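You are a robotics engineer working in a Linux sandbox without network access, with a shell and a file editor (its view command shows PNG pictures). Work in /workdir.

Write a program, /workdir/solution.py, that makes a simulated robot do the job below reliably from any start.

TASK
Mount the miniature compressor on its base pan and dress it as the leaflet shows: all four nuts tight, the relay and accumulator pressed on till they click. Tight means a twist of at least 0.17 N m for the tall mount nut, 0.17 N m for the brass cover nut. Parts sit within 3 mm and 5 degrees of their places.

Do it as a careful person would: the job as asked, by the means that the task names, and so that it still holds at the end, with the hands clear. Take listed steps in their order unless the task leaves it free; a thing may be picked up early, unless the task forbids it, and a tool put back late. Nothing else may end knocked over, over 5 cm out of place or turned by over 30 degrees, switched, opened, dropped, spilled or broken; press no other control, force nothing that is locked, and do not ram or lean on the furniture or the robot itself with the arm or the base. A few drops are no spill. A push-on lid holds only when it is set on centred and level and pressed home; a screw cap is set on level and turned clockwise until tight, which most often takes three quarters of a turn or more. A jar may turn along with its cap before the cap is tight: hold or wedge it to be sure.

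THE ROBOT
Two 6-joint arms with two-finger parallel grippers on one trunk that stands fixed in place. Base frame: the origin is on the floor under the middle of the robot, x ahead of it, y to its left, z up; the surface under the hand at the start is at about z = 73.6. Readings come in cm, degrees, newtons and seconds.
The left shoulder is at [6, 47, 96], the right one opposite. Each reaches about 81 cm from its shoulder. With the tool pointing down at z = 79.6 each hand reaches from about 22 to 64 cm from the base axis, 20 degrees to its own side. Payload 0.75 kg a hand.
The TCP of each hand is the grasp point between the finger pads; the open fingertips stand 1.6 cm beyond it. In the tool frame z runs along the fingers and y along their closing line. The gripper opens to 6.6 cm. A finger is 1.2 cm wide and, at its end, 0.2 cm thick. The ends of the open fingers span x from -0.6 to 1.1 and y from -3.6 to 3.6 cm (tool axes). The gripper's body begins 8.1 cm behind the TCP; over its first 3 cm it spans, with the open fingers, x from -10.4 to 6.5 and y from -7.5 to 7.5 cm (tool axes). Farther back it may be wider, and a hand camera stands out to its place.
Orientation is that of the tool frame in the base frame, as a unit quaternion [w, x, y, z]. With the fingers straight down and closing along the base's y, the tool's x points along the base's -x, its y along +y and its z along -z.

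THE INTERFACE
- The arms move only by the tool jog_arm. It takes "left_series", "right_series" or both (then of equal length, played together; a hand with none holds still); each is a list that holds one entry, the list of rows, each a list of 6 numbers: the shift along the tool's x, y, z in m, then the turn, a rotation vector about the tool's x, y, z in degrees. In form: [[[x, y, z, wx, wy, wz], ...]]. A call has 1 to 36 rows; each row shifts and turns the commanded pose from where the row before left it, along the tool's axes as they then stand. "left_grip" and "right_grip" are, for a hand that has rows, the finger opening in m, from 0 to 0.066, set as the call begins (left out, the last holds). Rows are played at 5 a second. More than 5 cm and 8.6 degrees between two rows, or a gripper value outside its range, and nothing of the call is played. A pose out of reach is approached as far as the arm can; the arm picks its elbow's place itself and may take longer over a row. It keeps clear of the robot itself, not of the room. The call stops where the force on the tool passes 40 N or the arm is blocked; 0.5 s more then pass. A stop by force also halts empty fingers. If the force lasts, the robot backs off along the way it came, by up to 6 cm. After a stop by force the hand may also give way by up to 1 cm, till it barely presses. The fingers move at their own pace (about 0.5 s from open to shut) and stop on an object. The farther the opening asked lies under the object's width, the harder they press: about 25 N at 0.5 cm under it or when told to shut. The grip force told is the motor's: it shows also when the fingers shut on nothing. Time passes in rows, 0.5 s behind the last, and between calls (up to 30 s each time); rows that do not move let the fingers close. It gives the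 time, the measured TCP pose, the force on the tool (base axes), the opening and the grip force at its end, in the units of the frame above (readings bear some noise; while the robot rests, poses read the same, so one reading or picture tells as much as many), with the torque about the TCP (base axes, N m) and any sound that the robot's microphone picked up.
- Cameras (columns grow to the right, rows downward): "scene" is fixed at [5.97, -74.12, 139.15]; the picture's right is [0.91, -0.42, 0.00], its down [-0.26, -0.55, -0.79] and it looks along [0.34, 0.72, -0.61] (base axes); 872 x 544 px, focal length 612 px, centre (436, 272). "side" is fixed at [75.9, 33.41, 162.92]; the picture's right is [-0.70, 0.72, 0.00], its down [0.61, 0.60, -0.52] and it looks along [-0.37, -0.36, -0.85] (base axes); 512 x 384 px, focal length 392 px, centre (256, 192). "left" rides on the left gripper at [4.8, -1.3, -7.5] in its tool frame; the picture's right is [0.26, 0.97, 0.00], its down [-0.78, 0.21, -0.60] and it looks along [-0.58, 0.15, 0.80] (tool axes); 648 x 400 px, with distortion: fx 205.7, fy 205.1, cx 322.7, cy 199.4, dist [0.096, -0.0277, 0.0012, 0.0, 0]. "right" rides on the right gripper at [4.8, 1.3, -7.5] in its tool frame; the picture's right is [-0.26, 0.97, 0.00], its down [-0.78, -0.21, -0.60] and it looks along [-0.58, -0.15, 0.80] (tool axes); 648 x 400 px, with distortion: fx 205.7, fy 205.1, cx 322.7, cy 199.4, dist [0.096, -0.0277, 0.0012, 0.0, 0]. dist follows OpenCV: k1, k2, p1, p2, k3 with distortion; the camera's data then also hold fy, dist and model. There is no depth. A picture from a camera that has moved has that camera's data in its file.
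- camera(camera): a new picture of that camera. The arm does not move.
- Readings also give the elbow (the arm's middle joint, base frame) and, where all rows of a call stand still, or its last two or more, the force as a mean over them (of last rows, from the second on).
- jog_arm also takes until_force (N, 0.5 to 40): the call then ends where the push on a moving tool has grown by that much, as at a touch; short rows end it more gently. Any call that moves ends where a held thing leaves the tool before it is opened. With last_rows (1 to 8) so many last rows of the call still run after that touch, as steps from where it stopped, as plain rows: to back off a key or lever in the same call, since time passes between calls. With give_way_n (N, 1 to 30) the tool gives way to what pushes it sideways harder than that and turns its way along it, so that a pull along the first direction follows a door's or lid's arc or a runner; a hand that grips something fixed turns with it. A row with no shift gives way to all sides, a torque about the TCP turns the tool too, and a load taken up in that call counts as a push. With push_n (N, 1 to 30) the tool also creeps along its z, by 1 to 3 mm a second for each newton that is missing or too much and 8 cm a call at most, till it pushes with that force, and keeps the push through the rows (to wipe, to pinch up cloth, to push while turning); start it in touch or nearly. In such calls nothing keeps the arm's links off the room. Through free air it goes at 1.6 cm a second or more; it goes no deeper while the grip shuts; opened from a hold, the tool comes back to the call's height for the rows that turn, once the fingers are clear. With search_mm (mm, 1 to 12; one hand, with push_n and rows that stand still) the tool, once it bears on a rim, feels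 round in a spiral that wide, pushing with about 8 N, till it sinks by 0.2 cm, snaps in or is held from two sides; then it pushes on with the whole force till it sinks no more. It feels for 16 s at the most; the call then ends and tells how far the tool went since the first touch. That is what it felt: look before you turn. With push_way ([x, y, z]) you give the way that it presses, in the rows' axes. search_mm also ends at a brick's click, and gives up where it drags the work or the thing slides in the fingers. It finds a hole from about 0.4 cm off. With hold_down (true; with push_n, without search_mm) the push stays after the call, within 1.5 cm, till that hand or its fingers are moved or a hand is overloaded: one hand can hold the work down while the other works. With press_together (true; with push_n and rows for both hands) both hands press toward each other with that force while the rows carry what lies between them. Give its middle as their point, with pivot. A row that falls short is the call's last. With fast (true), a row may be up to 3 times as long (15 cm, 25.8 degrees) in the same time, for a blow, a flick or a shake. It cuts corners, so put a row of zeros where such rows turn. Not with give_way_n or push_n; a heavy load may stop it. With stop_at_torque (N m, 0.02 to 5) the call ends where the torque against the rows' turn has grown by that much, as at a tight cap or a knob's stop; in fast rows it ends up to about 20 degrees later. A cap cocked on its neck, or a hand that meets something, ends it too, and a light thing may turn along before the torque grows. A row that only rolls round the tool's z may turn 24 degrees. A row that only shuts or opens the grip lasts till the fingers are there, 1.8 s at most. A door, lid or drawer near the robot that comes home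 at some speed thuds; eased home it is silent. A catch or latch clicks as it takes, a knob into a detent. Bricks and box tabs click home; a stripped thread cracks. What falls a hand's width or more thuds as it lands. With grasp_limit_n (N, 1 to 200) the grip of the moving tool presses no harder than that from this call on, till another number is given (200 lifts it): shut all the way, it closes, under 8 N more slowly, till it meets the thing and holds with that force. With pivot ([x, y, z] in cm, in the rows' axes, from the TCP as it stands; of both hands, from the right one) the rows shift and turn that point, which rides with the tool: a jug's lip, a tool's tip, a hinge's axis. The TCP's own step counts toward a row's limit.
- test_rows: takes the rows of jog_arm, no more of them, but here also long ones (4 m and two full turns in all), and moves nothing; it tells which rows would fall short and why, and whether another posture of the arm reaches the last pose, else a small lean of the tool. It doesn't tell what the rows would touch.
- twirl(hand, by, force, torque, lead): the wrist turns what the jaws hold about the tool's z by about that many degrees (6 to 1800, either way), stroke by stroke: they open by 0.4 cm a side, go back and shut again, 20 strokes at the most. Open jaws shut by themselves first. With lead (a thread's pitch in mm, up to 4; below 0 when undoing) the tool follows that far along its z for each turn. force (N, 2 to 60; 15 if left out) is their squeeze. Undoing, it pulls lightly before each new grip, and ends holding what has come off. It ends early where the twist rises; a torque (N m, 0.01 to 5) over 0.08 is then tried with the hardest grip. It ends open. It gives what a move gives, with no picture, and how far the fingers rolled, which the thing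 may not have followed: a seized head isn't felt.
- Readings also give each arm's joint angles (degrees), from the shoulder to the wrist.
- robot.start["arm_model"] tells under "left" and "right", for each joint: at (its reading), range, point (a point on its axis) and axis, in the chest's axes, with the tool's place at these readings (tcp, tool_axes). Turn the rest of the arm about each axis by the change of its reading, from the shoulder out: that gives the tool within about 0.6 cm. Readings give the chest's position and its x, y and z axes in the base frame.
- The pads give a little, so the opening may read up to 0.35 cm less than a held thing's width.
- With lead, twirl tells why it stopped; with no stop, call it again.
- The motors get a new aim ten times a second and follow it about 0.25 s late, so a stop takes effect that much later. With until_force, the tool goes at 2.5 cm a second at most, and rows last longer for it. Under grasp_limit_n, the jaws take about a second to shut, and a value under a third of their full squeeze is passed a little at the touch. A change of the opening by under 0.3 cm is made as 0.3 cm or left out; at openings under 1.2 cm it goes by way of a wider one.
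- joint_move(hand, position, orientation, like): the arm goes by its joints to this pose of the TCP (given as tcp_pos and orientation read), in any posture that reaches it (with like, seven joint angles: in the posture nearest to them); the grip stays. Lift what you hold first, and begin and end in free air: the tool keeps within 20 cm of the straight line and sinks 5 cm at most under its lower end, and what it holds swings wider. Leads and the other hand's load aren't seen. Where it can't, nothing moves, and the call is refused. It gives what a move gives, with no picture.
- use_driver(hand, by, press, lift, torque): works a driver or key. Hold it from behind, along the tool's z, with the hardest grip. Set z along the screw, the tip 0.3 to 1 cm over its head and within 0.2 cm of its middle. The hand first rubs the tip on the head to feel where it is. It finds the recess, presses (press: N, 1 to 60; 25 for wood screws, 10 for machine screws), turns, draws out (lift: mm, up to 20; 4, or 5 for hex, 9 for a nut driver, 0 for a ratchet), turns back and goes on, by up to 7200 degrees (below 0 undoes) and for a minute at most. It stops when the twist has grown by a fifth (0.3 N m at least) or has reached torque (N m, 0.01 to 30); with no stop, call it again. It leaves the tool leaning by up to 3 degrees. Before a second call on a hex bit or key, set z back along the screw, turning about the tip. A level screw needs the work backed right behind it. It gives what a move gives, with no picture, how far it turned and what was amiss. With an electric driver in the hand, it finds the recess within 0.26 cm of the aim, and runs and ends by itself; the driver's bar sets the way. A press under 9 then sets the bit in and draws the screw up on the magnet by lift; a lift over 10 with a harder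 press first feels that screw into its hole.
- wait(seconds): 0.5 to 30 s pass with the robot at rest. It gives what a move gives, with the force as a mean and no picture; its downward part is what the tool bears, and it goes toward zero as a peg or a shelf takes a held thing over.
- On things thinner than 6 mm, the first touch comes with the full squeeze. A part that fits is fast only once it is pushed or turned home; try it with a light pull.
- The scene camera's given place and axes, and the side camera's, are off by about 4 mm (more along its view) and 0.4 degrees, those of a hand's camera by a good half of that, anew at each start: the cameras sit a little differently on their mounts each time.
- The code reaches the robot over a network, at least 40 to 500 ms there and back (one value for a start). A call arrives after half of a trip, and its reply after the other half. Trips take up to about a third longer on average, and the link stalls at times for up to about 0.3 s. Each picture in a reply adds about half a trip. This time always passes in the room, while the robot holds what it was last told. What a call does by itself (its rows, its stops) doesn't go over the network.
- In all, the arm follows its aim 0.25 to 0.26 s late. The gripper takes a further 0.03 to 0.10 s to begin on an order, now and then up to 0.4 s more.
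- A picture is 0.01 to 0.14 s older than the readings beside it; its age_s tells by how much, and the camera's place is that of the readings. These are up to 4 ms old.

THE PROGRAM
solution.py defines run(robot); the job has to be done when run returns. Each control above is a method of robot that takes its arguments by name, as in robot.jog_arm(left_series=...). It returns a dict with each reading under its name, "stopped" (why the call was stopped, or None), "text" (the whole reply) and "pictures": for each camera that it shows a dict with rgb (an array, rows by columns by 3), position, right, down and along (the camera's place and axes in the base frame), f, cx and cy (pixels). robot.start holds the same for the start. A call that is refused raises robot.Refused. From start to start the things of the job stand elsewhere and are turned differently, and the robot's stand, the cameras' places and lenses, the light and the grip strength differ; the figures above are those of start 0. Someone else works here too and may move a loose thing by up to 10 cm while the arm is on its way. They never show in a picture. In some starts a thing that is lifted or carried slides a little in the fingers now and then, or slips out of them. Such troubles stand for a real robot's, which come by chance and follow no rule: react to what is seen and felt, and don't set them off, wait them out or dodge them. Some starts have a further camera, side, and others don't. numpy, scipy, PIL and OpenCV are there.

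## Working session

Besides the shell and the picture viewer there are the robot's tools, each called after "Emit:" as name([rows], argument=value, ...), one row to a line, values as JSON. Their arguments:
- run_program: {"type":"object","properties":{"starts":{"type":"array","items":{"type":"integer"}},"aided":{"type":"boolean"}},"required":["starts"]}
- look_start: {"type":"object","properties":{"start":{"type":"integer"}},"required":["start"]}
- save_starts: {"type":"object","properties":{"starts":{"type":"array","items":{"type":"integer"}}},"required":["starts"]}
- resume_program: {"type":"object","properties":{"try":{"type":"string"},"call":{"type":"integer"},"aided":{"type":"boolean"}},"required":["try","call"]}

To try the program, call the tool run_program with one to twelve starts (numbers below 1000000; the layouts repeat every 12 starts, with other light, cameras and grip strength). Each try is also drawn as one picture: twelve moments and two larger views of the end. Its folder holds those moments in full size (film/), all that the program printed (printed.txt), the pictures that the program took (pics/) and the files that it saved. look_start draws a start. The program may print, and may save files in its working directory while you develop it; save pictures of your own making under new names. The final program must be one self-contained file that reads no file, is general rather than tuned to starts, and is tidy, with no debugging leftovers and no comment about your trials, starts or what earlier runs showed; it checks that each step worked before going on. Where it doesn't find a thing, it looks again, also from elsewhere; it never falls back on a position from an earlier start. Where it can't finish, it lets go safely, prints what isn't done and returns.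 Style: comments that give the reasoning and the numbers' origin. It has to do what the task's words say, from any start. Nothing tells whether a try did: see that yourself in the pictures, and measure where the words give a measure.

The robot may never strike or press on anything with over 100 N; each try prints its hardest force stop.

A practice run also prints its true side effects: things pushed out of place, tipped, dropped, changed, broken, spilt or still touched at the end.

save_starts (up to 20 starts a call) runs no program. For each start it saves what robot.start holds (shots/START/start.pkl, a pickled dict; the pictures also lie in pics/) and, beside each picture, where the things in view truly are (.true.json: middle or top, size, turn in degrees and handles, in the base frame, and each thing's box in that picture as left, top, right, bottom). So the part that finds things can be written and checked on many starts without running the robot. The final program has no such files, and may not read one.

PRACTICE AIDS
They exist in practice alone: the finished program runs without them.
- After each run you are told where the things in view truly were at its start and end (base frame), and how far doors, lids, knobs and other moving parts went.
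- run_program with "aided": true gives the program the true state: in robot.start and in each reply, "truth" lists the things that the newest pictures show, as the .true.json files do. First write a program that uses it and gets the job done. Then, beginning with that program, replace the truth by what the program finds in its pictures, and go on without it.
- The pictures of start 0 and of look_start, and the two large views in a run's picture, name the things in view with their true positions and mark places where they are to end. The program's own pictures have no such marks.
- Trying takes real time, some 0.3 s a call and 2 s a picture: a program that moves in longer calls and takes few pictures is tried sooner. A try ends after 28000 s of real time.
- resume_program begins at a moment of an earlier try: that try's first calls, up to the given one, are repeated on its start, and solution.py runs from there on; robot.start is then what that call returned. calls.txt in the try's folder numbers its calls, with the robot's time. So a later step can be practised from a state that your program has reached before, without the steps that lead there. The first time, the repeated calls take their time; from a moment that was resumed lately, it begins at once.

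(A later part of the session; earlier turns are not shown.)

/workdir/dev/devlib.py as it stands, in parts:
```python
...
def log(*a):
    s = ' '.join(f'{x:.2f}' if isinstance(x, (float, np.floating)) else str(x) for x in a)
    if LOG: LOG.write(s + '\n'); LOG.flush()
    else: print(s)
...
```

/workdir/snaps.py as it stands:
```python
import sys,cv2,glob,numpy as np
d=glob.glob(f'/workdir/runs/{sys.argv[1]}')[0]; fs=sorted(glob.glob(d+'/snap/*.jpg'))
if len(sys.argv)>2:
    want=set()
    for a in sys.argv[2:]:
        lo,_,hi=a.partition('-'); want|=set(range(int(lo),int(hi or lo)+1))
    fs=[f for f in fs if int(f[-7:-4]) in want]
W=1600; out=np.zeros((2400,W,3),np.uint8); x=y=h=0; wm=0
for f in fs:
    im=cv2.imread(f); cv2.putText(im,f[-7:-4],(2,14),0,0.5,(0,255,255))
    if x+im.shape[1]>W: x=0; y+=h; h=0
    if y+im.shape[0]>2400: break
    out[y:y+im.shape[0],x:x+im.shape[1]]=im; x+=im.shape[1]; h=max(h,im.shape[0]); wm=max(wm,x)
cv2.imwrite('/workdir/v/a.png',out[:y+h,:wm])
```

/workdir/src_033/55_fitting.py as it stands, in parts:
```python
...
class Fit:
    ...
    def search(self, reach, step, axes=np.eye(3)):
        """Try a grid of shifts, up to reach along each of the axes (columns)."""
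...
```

```bash
cd /workdir; cat > dev/st.py <<'E'
import re,glob,sys,numpy as np,collections
np.set_printoptions(precision=2,suppress=True)
D=collections.defaultdict(list)
for f in sorted(glob.glob(f'/workdir/runs/{sys.argv[1]}*/log.txt')):
    ab=[]
    for l in open(f):
        m=re.search(r'TRUE (\[.*\]) y(-?\d+) t(\d+)',l)
        if l.startswith('  refit'): rf=l
        if l.startswith('  above') and m: ab.append([np.array(eval(m[1])),int(m[3]),'',np.array(re.search(r'\[(.*?)\]',rf)[1].split(),float)])
        if l.startswith('  stuck') and ab: ab[-1][2]='S'
        if l.startswith('MOUNTED') and m and ab:
            k=l[8:l.index('[')].strip(); e=(ab[0][0]-eval(m[1]))[:2]
            D[k].append(f"{np.hypot(*e)*10:.0f}{ab[0][2]}"+(f't{ab[0][1]}' if 1<ab[0][1]<178 else '')+(f'x{len(ab)}' if len(ab)>1 else '')+(f'r{np.hypot(*ab[0][3][:2])*10:.1f}' if np.hypot(*ab[0][3][:2])>.09 else '')); ab=[]
for k,v in D.items(): print(k,' '.join(v))
E
python3 dev/st.py '03[23]'; python3 snaps.py 033_start35 219 220
```

```text
rubber mount 0 1 1 1 1 1 1 0 1 1 1x4 1 1 1 1t2 1 1 1x3 1x4 1 0 3x2 1 1 1 1 1t2 2 1 1 1 1 1 1 1 1 0 0 1 2 1 0 1 1 1 0 1 1 1 0 1 0 0 0 6x6 2 1 1 2 1 0 0 0 2 1 1
compressor 1 1 0 0 1 0 1 1 1 1 1 1 1 1 0 1S 0 1 1 1 0 1
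red bush 1 1 1t2 0 2 1 1 0 1 1 1 2 0 0 2 0 1 0 1x2 1 2 1 0 1x2 0 2 1 1 2 1 1 1 1 1 3 0 0 1 3 3 1 1 1 1 1x2 1 1 1 2 1 1 1 1 1 0 1 1 1r1.7 1 1 1 2 2
tall nut 11 1t3 1 0 1 0 1 1 1 3 1 0 1 0 0 0x2 1 1x2 0 0 1 3 1 1 2 1 2 0 1 0 1 0r1.7 1 1 1 0 1 0 1 1 1 0t3 1 1 1x2 1 1 0 2 1 1 0 0 1 0 1 1 1 1 0
accumulator 0 1S 1S 1 1 1 1S 0r1.3 0 1 1 1 0S 0 1S 1 0 1S
protector 1 1S 1S 1S 1 1S 1S 1 0S 1S 0 1 0S 3Sx4 0S 1S 1S 1S
relay 1S 0S 1S 1S 0 0S 1S 1x2 0 1 1 0 1 0Sx2 0 1S 0
cover 1 0 2r2.3 1St5x4 0r1.8 1 1 0 1 0S 1r2.0 1Sr2.2 0Sr2.3 0Sr1.5 2S 1 1S
brass nut 1 1 3t4r1.3 2 1 1 4r1.1 0 1r1.1 1 1r2.0 1r1.2 4 1 1 2
```

View /workdir/v/a.png

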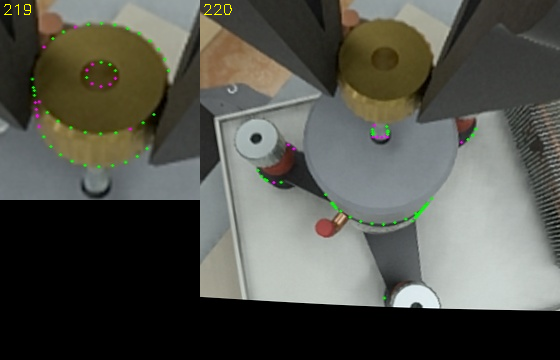

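```bash
cd /workdir; export W=170; ./lq 033_start31 1110 1136 | grep -v "lower "; echo ---24; ./lq 033_start24 1222 1256;  echo ---32; ./lq 033_start32 1465 1498 | grep -v "lower "; echo ---28; ./lg 033_start28 1300 1309 | cut -c1-250; echo ---31;  ./lg 033_start31 1486 1497 | cut -c1-170
```

```text
INSPECT protector [ 22.81 -36.29 76.01] [-0.25 -0.23 0.06] 176.88 0.66 53.40 snap112 TRUE [22.6, -36.1, 75.8] y17 t0
LEG protector [ 22.8 -36.29 76.23] right [ 0.17 0. -0.98] goal [ 48.83 -16.84 87.44] [ 0. -0. 1.] cpu 93.87
 refit compressor [-0. -0.02 -0.07] [-0.05 0.06 -0.16] 0.59 683 snap113
 refit protector [-0.11 0.02 -0. ] [-0.01 -0.02 -0. ] 0.70 54 snap114
 take miss [-0.08 -0.02 0.08]
# 1128 j r 4 {'grasp_limit_n': 200, 'right_grip': 0.0} 2521.50 [22.98, -35.83, 77.94] F [0.9, 0.2, 0.5] w 1.57 26.10 
 refit protector [-0.02 0.03 0.22] [ 0.31 -1.32 0.06] 0.48 44 snap115
 hold False [ 23.13 -35.94 78.28] 1.21 TRUE [23.2, -35.7, 77.9] y17 t1
 refit protector [-0.05 0. 0.14] [ 0.36 -1.09 0.07] 0.54 43 snap116
 hold False [ 49. -17.45 90.44] 0.72 TRUE [48.8, -16.9, 89.9] y63 t1
 refit compressor [ 0.01 -0.01 -0. ] [-0. -0. 0.09] 0.60 78 snap117
 above [0.15 0.03 1.13] TRUE [48.8, -16.3, 88.1] y63 t1
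 stuck [0.15 0.03 1.13] [6.8 5.8 8.7] TRUE [48.8, -16.3, 88.1] y63 t1
# 1135 j r 2 {'push_n': 9, 'search_mm': 2.5, 'push_way': [-0.169, 0.000, 0.985]} 2542.00 [48.59, -16.39, 89.52] F [-5.6, -4.7, -4.5] w 1.57 26.40 stopped in row 2 (right 
 lowered [-0.12 -0.33 0.53] [-1.6 -1.4 -2.8] TRUE [48.6, -16.6, 87.5] y64 t7
---24
 take miss [ 0.03 0.03 -0.08]
# 1230 j l 4 {'grasp_limit_n': 200, 'left_grip': 0.0} 2900.90 [57.8, 14.11, 78.51] F [7.3, -4.7, 0.2] w 1.96 33.20 
 refit relay [-0.01 0.01 0.05] [ 0.05 1.38 -0.02] 0.56 57 snap137
 hold False [57.25 15.14 78.41] 0.41 TRUE [58.0, 14.8, 78.5] y-127 t0
 refit relay [-0.01 0. 0.03] [ 0.19 1.29 -0.07] 0.57 57 snap138
 hold False [42.26 -6.07 90.38] 0.44 TRUE [42.9, -6.2, 90.5] y-160 t1
 refit compressor [-0.01 0.01 -0. ] [ 0. -0. -0.07] 0.46 89 snap139
 above [-0.02 0.02 1.32] TRUE [43.1, -6.7, 88.8] y-160 t0
 lower 0.92 [-0.05 0.04 0.55] [-2.3 1.6 -1.7]
 lower 0.52 [ 0.07 -0.11 0.5 ] [ 5. -7.2 5.7]
 lowered [ 0.07 -0.11 0.5 ] [ 5. -7.2 5.7] TRUE [43.1, -6.8, 88.0] y-160 t1
 press 10 [-0.05 0.06 0.48] [-1.8 3.6 4.7] False
 press 14 [-0.06 -0. 0.43] [ 0.7 -1.2 8.6] False
 press 18 [-0.06 -0.02 0.32] [ 1. 0.6 13.9] False
 refit relay [ 0.18 -0.23 0.11] [ 1.11 1.76 -0. ] 0.44 79 snap140
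 refit compressor [-0.05 0.01 -0.01] [ 0.02 -0.01 -0.12] 0.45 429 snap141
 confirm [-0.07 0.11 0.77] 2.31 0.57 66.80 snap142
TROUBLE the relay does not sit in its place 
---32
 take miss [-0.08 -0.05 0.01]
# 1468 j r 4 {'grasp_limit_n': 200, 'right_grip': 0.0} 3045.80 [42.46, -27.63, 76.99] F [0.8, 0.2, 4.0] w 1.94 23.60 
 refit relay [ 0.02 -0.01 -0.02] [-0.14 0.2 -0. ] 0.64 55 snap167
 hold False [ 42.13 -28.02 77.6 ] 0.12 TRUE [42.2, -27.9, 77.7] y-140 t0
 refit relay [-0.01 -0.01 0.03] [-0.31 0.25 0. ] 0.56 55 snap168
 hold False [43.47 -7.24 89.23] 0.54 TRUE [43.4, -7.1, 89.4] y-85 t0
 refit compressor [ 0.02 -0.01 -0. ] [0. 0. 0.02] 0.56 153 snap169
 above [ 0.02 -0.06 1.33] TRUE [43.4, -7.8, 87.6] y-86 t0
 stuck [ 0.17 -0.03 0.68] [ 0.7 -0.5 14.2] TRUE [43.5, -7.8, 87.0] y-85 t0
# 1480 j r 2 {'push_n': 9, 'search_mm': 2.5, 'push_way': [0.001, -0.002, 0.999]} 3078.70 [43.59, -7.41, 88.02] F [-2.0, 4.1, 6.6] w 1.97 23.30 | the right tool went since
 lowered [0.1 0.14 0.28] [ 0.7 -1.7 -1.3] TRUE [43.5, -7.7, 86.6] y-86 t8
 press 10 [0.07 0.09 0.29] [-1.7 -3.2 3.2] False
 press 14 [0.07 0.08 0.28] [-0.1 -0.7 8.6] False
 press 18 [0.08 0.08 0.28] [-0.8 -1.4 13.3] False
 refit relay [0.19 0.22 0.04] [-3.37 1.38 -0. ] 0.55 67 snap170
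 refit compressor [ 0. -0. 0.02] [ 0.04 -0.02 0.29] 0.50 482 snap171
 confirm [0.07 0.12 0.3 ] 8.81 0.55 57.48 snap172
TROUBLE the relay does not sit in its place 
---28
# 1301 j r 5 3055.90 [37.13, -36.18, 79.09] F [0.6, 0.1, 1.7] w 3.80 0.00 
# 1302 j r 6 3058.00 [37.19, -36.18, 77.15] F [0.3, 0.0, 1.8] w 3.80 0.10 
 take miss [0. 0.05 0.01]
# 1303 j r 4 {'grasp_limit_n': 200, 'right_grip': 0.0} 3059.80 [37.21, -36.18, 77.14] F [1.0, 0.1, 4.9] w 2.22 30.90 
# 1304 j r 7 3062.10 [37.22, -36.13, 79.35] F [-0.3, -0.2, -3.2] w 2.22 30.90 
 refit brass nut [-0.03 -0.01 0.1 ] [-0.12 4.86 0.02] 0.58 43 snap144
 hold False [ 37.25 -36.17 77.69] 0.59 TRUE [37.2, -36.0, 77.9] y166 t0
# 1306 j r 32 3064.60 [37.46, -35.91, 89.0] F [0.2, 0.0, -2.7] w 0.00 23.60 stopped in row 6 (right hand): the held thing left the tool; the commanded pose is now the measured one | stopped in row 6 (right hand): the held thing left the tool; the com
# 1307 joint_move r 0 3065.70 [37.53, -35.93, 89.0] F [0.6, 0.5, -1.2] w 0.00 24.50 
# 1308 j r 10 3068.50 [37.6, -35.87, 93.31] F [0.7, 0.2, -3.2] w 0.00 24.20 
 trouble over the seat the right hand was stopped on its way
TROUBLE the right hand was stopped on its way 
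# 1309 j r 6 3070.50 [37.6, -35.87, 93.33] F [0.1, -0.5, -2.8] w 0.00 24.10 
---31
# 1486 j r 4 3284.10 [50.01, -15.99, 92.33] F [-2.6, -2.7, -1.7] w 0.00 20.30 
 twist TRUE [48.9, -15.0, 90.3] y11 t0 -93.93 [ 0.05 -0.15 0. ]
# 1487 j r 4 3285.80 [50.07, -16.04, 92.35] F [-3.4, -2.5, -1.3] w 0.00 19.90 
 twist TRUE [48.9, -15.0, 90.3] y11 t0 -91.94 [ 0.1 -0.05 -0.01]
# 1488 j r 4 3287.40 [50.1, -16.0, 92.35] F [4.1, 2.3, 0.8] w 0.00 20.80 
 twist TRUE [48.9, -15.0, 90.3] y11 t0 -89.94 [-0.1 0.08 -0.01]
# 1489 j r 21 {'grasp_limit_n': 11, 'stop_at_torque': 0.07} 3292.40 [50.06, -16.01, 92.4] F [-1.1, -0.3, -0.8] w 0.00 20.40 
 ran 159.73 [-0.06 0.01 0.04] 0.00 False [ 1.16 -0.97 0.76]
# 1490 j r 4 {'right_grip': 0.032} 3294.20 [51.06, -17.12, 92.4] F [6.9, 0.6, 3.1] w 3.13 0.10 
# 1491 j r 1 3295.40 [50.82, -17.15, 92.49] F [10.3, -3.1, 0.5] w 2.99 0.00 
# 1492 j r 1 3296.40 [50.52, -17.35, 92.53] F [14.1, -5.6, 0.9] w 2.90 0.20 
# 1493 j r 1 3297.80 [50.48, -17.58, 92.68] F [0.6, -0.1, 0.0] w 3.19 0.10 stopped in row 1 (right hand): the arm was blocked (hand on something outside); the commanded p
# 1494 joint_move r 0 3298.90 [48.06, -14.78, 93.01] F [-4.2, -2.4, -0.5] w 3.19 0.10 stops so far: 1
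# 1495 j r 7 3301.10 [46.02, -12.24, 92.12] F [-2.7, -2.0, 1.0] w 3.19 0.00 | stops so far: 1
# 1496 j r 1 3302.20 [46.64, -12.85, 92.12] F [-6.8, 1.4, 8.4] w 3.07 0.10 | stops so far: 1
# 1497 j r 4 3303.80 [48.55, -14.96, 92.03] F [-4.0, -4.0, -0.2] w 3.19 0.10 | stops so far: 1
```

```bash
cd /workdir; export W=170; ./lq 033_start31 1385 1540 | grep -v "lower \|twist"
```

```text
 refit brass nut [-0.04 0. 0.06] [ 0.14 4.11 -0. ] 0.50 52 snap155
 hold False [ 49.42 -15.2 93.53] 0.52 TRUE [49.1, -14.8, 93.6] y13 t1
 refit compressor [ 0.02 -0. 0. ] [0. 0. 0.08] 0.41 35 snap156
 above [0.01 0.06 1.13] TRUE [49.0, -14.9, 91.4] y13 t1
 lowered [0.11 0.04 0.55] [0.8 0.3 6.3] TRUE [48.9, -15.0, 90.9] y18 t0
# 1398 j r 27 {'grasp_limit_n': 15} 3098.50 [48.95, -15.01, 92.12] F [2.8, 1.5, 5.7] w 2.32 16.00 
 turned [0.01 0.1 0.49] [-5.4 -4.7 -9.8] [ 0.08 -0.19 -0.02] TRUE [48.9, -15.0, 90.8] y59 t0
# 1400 j r 3 {'grasp_limit_n': 3} 3101.60 [48.94, -15.01, 92.14] F [-0.2, 0.5, -2.5] w 2.38 4.30 
# 1401 j r 7 3104.60 [49.16, -14.85, 94.65] F [-5.8, -3.0, -2.4] w 0.00 13.60 stopped in row 6 (right hand): the held thing left the tool; the commanded pose is now the m
 pulled [0.21 0.43 3.25] [ 2.1 0.3 -0.2] 0.00 TRUE [48.9, -15.0, 90.8] y59 t0
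 refit brass nut [-0.02 0.01 0.22] [-0.01 -0.02 -0. ] 0.44 128 snap157
 centre [-0.02 0.01 0.47] TRUE [48.9, -15.0, 90.8] y59 t0
 stroke 0 [0.07 0.07 0.01] [3.6 3. 0.3] TRUE [48.9, -15.0, 90.8] y59 t0
# 1413 j r 6 {'grasp_limit_n': 11, 'right_grip': 0.0} 3128.10 [48.97, -15.05, 91.58] F [4.5, 1.9, 0.3] w 2.26 9.80 
# 1414 j r 14 {'grasp_limit_n': 11, 'stop_at_torque': 0.07} 3133.40 [48.95, -15.02, 91.54] F [2.2, 1.7, 0.0] w 2.26 10.20 
 ran 159.44 [-0.08 0.02 0.03] 2.26 False [ 0.05 0.05 -0.1 ]
 stroke 1 [-0.01 0.11 -0.11] [ 0.9 1.9 -1.1] TRUE [48.9, -15.0, 90.7] y101 t0
# 1418 j r 6 {'grasp_limit_n': 11, 'right_grip': 0.0} 3143.10 [48.89, -15.08, 91.51] F [-1.2, -1.8, 0.8] w 2.32 9.70 
# 1419 j r 14 {'grasp_limit_n': 11, 'stop_at_torque': 0.07} 3146.70 [48.88, -15.07, 91.65] F [0.4, -0.5, 0.0] w 2.35 9.80 
 ran 159.25 [-0.06 0.1 0.04] 2.35 False [-0.02 -0. 0.01]
 stroke 2 [0.06 0.07 0.2 ] [3.7 3.4 0.5] TRUE [48.9, -15.0, 90.6] y145 t0
# 1423 j r 6 {'grasp_limit_n': 11, 'right_grip': 0.0} 3156.10 [48.99, -15.04, 91.84] F [3.3, 2.9, 0.5] w 2.29 10.00 
# 1424 j r 14 {'grasp_limit_n': 11, 'stop_at_torque': 0.07} 3161.80 [48.94, -15.03, 91.81] F [-0.2, -1.1, 0.0] w 2.26 10.00 
 ran 159.46 [-0.09 0.08 0.06] 2.26 False [0.04 0.04 0.17]
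 stroke 3 [-0.01 -0.05 -0. ] [-0.9 -1.9 -1.3] TRUE [48.9, -15.0, 90.5] y-171 t0
# 1428 j r 6 {'grasp_limit_n': 11, 'right_grip': 0.0} 3171.40 [48.89, -15.09, 91.66] F [-1.0, -1.0, 1.0] w 2.32 9.90 
# 1429 j r 14 {'grasp_limit_n': 11, 'stop_at_torque': 0.07} 3175.40 [48.91, -15.08, 91.66] F [2.6, 1.9, 2.5] w 2.32 10.00 
 ran 159.37 [-0.07 0.07 0.05] 2.32 False [ 0.01 -0.01 0.02]
 stroke 4 [ 0. 0.01 -0.02] [4.6 2.3 0.5] TRUE [48.9, -15.0, 90.4] y-130 t0
# 1433 j r 6 {'grasp_limit_n': 11, 'right_grip': 0.0} 3184.90 [48.92, -15.08, 91.61] F [5.6, 4.2, 4.6] w 2.32 10.10 
# 1434 j r 27 {'grasp_limit_n': 11, 'stop_at_torque': 0.07} 3195.10 [48.88, -15.13, 91.66] F [-2.2, -0.8, 0.0] w 2.29 9.50 
 ran 159.18 [ 0.03 -0.06 0.06] 2.29 False [-0.02 -0.06 0.02]
 stroke 5 [ 0.03 0.01 -0.02] [-0.8 0.1 -1.1] TRUE [48.9, -15.0, 90.3] y-80 t0
# 1438 j r 6 {'grasp_limit_n': 11, 'right_grip': 0.0} 3204.70 [48.91, -15.06, 91.67] F [1.0, 0.0, 0.0] w 2.32 10.20 
# 1439 j r 27 {'grasp_limit_n': 11, 'stop_at_torque': 0.07} 3211.60 [48.87, -14.9, 91.68] F [-1.8, -0.9, 0.2] w 2.29 8.80 stopped in row 25 (right hand): the torque grew 
 ran 118.23 [ 0. -0.15 -0.01] 2.26 True [-0.01 0.17 0.03]
 refit brass nut [-0.01 0.02 -0.3 ] [-0. -0.01 -0. ] 0.45 128 snap158
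 centre [-0.01 0.02 -0.05] TRUE [48.9, -15.0, 90.3] y22 t0
 stroke 6 [ 0.13 -0.02 0.2 ] [-4. -2.1 -0.3] TRUE [48.9, -15.0, 90.3] y22 t0
# 1452 j r 4 {'grasp_limit_n': 200, 'right_grip': 0.0} 3229.60 [49.01, -15.05, 91.84] F [-0.1, -1.7, -0.6] w 2.26 25.90 
# 1479 j r 4 3273.40 [49.96, -16.11, 92.17] F [-3.8, -2.9, -1.8] w 0.00 20.50 stopped in row 4 (right hand): the held thing left the tool; the commanded pose is now the m
# 1489 j r 21 {'grasp_limit_n': 11, 'stop_at_torque': 0.07} 3292.40 [50.06, -16.01, 92.4] F [-1.1, -0.3, -0.8] w 0.00 20.40 
 ran 159.73 [-0.06 0.01 0.04] 0.00 False [ 1.16 -0.97 0.76]
# 1493 j r 1 3297.80 [50.48, -17.58, 92.68] F [0.6, -0.1, 0.0] w 3.19 0.10 stopped in row 1 (right hand): the arm was blocked (hand on something outside); the commanded p
 refit brass nut [-0.08 -0.01 -0.27] [-0.01 -0.03 -0. ] 0.45 128 snap159
 centre [-0.08 -0.01 -0.02] TRUE [48.9, -15.0, 90.3] y11 t0
 stroke 7 [ 0.08 -0.06 0.09] [-3.2 -1.7 -1.8] TRUE [48.9, -15.0, 90.3] y11 t0
# 1506 j r 4 {'grasp_limit_n': 200, 'right_grip': 0.0} 3316.10 [48.91, -15.04, 91.82] F [1.8, 1.7, 0.2] w 2.29 25.60 | stops so far: 1
```

```bash
cd /workdir && ls && wc -l src/* && cat mk && cat rep.py && cat dev/main.py && cat dev/devlib.py
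```

```text
dev
lg
lq
mk
mont.py
mx
pics
rep.py
runs
shots
showtrue.py
sm
snaps.py
solution.py
src
src_026
src_029
src_032
src_033
start0
tw
v
   158 src/10_geometry.py
    71 src/20_gripper.py
   279 src/30_arm.py
   183 src/40_views.py
   191 src/50_shapes.py
   151 src/55_fitting.py
   170 src/60_room.py
   251 src/65_finding.py
   440 src/70_hands.py
   535 src/80_assembly.py
  2429 total
#!/bin/bash
# mk [UPTO] [RESUME] [SKIP]
cd /workdir; cat src/*.py dev/devlib.py > solution.py; echo "UPTO=${1:-99}; RESUME='${2:-}'; SKIP=[${3:-}]" >> solution.py; cat dev/main.py >> solution.py; python3 -c "import solution"
def rep(f,a,b,n=1):
    import glob
    f=glob.glob(f'/workdir/src/{f}*')[0] if '/' not in f else '/workdir/'+f
    s=open(f).read()
    assert s.count(a)==n or (n==0 and a in s),(f,s.count(a),a)
    open(f,'w').write(s.replace(a,b))
def cut(f,a,z,b):
    import glob
    f=glob.glob(f'/workdir/src/{f}*')[0] if '/' not in f else '/workdir/'+f
    s=open(f).read(); assert s.count(a)==1,(f,s.count(a),a)
    i=s.index(a); j=s.index(z,i+1) if z else len(s)
    open(f,'w').write(s[:i]+b+s[j:])
TRIES=4
def run(robot):
    global LOG; LOG=open('log.txt','w')
    import traceback
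    if RESUME: job=restore('/workdir/runs/'+RESUME,robot)
    else: job=Job(Logged(robot)); job.next=0
    todo=[('explore',),('bring_pan_near',)]+[('mount',s) for s in STEPS]
    try:
        while job.next<min(UPTO,len(todo)):
            t=todo[job.next]
            if job.next not in SKIP: job.attempt(getattr(job,t[0]),*t[1:])
            job.next+=1
            checkpoint(job,str(job.next))
        print('DONE',job.robot.n,job.robot.last['clock'],time.process_time())
    except Trouble as t: print('GAVE UP',job.next,t); log('GAVE UP',t)
    except Exception: print(traceback.format_exc()[-600:]); log(traceback.format_exc()); return
    job.withdraw()
import pickle, time, os, sys, traceback
np.set_printoptions(suppress=True, precision=2, linewidth=200)
def dump_views(views, name='views.pkl', **extra):
    out = []
    for v in views:
        out.append(dict(hand=v.arm.hand, told=v.told, opening=v.opening, png=cv2.imencode('.png', v.rgb)[1], focal=v.focal, centre=v.centre, dist=v.dist, mount=v.arm.mount, errors=v.arm.errors))
    pickle.dump(dict(views=out, **extra), open(name, 'wb'))
def load_views(name):
    D = pickle.load(open(name, 'rb')); arms = {}; views = []
    for d in D['views']:
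        h = d['hand']
        if h not in arms:
            a = arms[h] = Arm.__new__(Arm); a.hand = h; a.chain = Chain(h, [6, -47 * MIRROR[h], 96]); a.mount = d['mount']; a.set_errors(d['errors'])
        arms[h].opening = d['opening']
        views.append(View(arms[h], dict(rgb=cv2.imdecode(d['png'], 1), f=d['focal'][0], fy=d['focal'][1], cx=d['centre'][0] + .5, cy=d['centre'][1] + .5, dist=d['dist']), d['told']))
    return [arms[h] for h in HANDS if h in arms], views, D
LOG = None
def log(*a):
    s = ' '.join(f'{x:.2f}' if isinstance(x, (float, np.floating)) else str(x) for x in a)
    if LOG: LOG.write(s + '\n'); LOG.flush()
    else: print(s)
def overlay(fit, size=240, radius=None, centre=None, raw=False):
    ims=[]
    c = fit.T[:3,3] if centre is None else apply(fit.T, centre)
    radius = radius or 1.3*np.linalg.norm(np.vstack([s.corners for s in fit.shape.solids]), axis=1).max()
    for s in fit.sights:
        v=s.view; d=c-v.eye; z=unit(d); x=unit(np.cross(z,UP+[1e-3,0,0])); y=np.cross(z,x)
        a=np.linspace(-radius,radius,size); X,Y=np.meshgrid(a,a)
        im=cv2.remap(v.rgb,v.project(c+X[...,None]*x+Y[...,None]*y).astype(np.float32),None,cv2.INTER_CUBIC)[...,::-1]
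        im=(255*(im/255.)**0.75).astype(np.uint8).copy()
        o=Outline(s,fit.shape,fit.T)
        if o.count and not raw:
            g,cl=o.nearest_edges(0.02); r=o.points-v.eye; r=r/(r@z)[:,None]*norm(d)
            for p,ok in zip(r,(cl>0.3)&(abs(g)<0.02+0.7*o.pixel)):
                cv2.circle(im,(int((p@x/radius+1)/2*(size-1)*16),int((p@y/radius+1)/2*(size-1)*16)),14,(0,255,0) if ok else (255,0,255),-1,cv2.LINE_AA,4)
        ims.append(im)
    return ims
class Logged:
    """Wraps the robot: counts and logs calls."""
    def __init__(self, robot, n=0): self._r=robot; self.start=robot.start; self.Refused=robot.Refused; self.n=n; self.last=robot.start
    def __getstate__(self): return dict(n=self.n)
    def __setstate__(self, s): self.n=s['n']
    def __getattr__(self, name):
        if name.startswith('_'): raise AttributeError(name)
        def call(**kw):
            try: r=getattr(self._r,name)(**kw)
            except self._r.Refused as e: log('   REFUSED',name,str(e)[:300]); raise
            self.n+=1
            if name!='camera':
                self.last=r
                hs=[kw['hand']] if 'hand' in kw else [h for h in HANDS if h+'_series' in kw]
                extra=[l for l in r['text'].split('\n') if l and not l.startswith(('left_','right_','clock','chest'))]
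                for h in hs: log('     #',self.n,name,h[0],len(kw.get(h+'_series',[[]])[0]),{k:v for k,v in kw.items() if k not in(h+'_series','hand','position','orientation','like')} or '',r['clock'],r[h+'_tcp_pos'],'F',r[h+'_force'],'w',r[h+'_gripper_width'],r[h+'_grip_force'],r['stopped'] or '',' | '.join(extra)[:400])
            return r
        return call
SNAPS=[0]
def snap(fit):
    SNAPS[0]+=1; os.makedirs('snap',exist_ok=True)
    big=fit.shape is COMPRESSOR.shape
    ims=overlay(fit,360 if big or fit.shape is PAN else 200,10 if big else None,[0,0,4] if big else None)
    if ims: cv2.imwrite(f'snap/{SNAPS[0]:03d}.jpg',np.hstack(ims[:4]))
    return f'snap{SNAPS[0]}'
class _P(pickle.Pickler):
    def persistent_id(self,o):
        if isinstance(o,type) and globals().get(o.__name__) is o: return o.__name__
        if type(o) is Kind: return next(k for k,v in globals().items() if v is o)
        if type(o) is Shape: return next((k if v is o else k+'.shape' for k,v in globals().items() if v is o or (type(v) is Kind and v.shape is o)),None)
class _U(pickle.Unpickler):
    def persistent_load(self,k): return eval(k)
def checkpoint(job,name):
    _P(open(f'ck_{job.robot.n}.pkl','wb')).dump(job); log('CHECKPOINT',name,job.robot.n,'cpu',time.process_time())
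def restore(path,robot=None):
    job=_U(open(path,'rb')).load()
    if robot: job.robot.__init__(robot,job.robot.n)
    return job
TNAMES={'tall nut':'mount nut','rubber mount':'rubber mount','red bush':'bush','relay':'relay','brass nut':'brass','protector':'protector','cover':'terminal','compressor':'miniature','accumulator':'accum','base pan':'base pan'}
def truth(J,kind,p):
    t=[t for t in getattr(J.robot,'last',{}).get('truth',[]) if TNAMES[kind.name] in t['name']]
    if not t: return ''
    t=min(t,key=lambda t:norm(np.array(t['centre'])-p)); return f"TRUE {t['handles'][0] if 'handles' in t else t['centre']} y{t['yaw']:.0f} t{t['tilt']}"
KEEP=True
def keep(J,part,views):
    if KEEP:
        import io
        b=io.BytesIO(); _P(b).dump((J.room,part)); os.makedirs('close',exist_ok=True); dump_views(views,f'close/{SNAPS[0]:03d}.pkl',room=b.getvalue(),truth=J.robot.last.get('truth'))
    return ''
```

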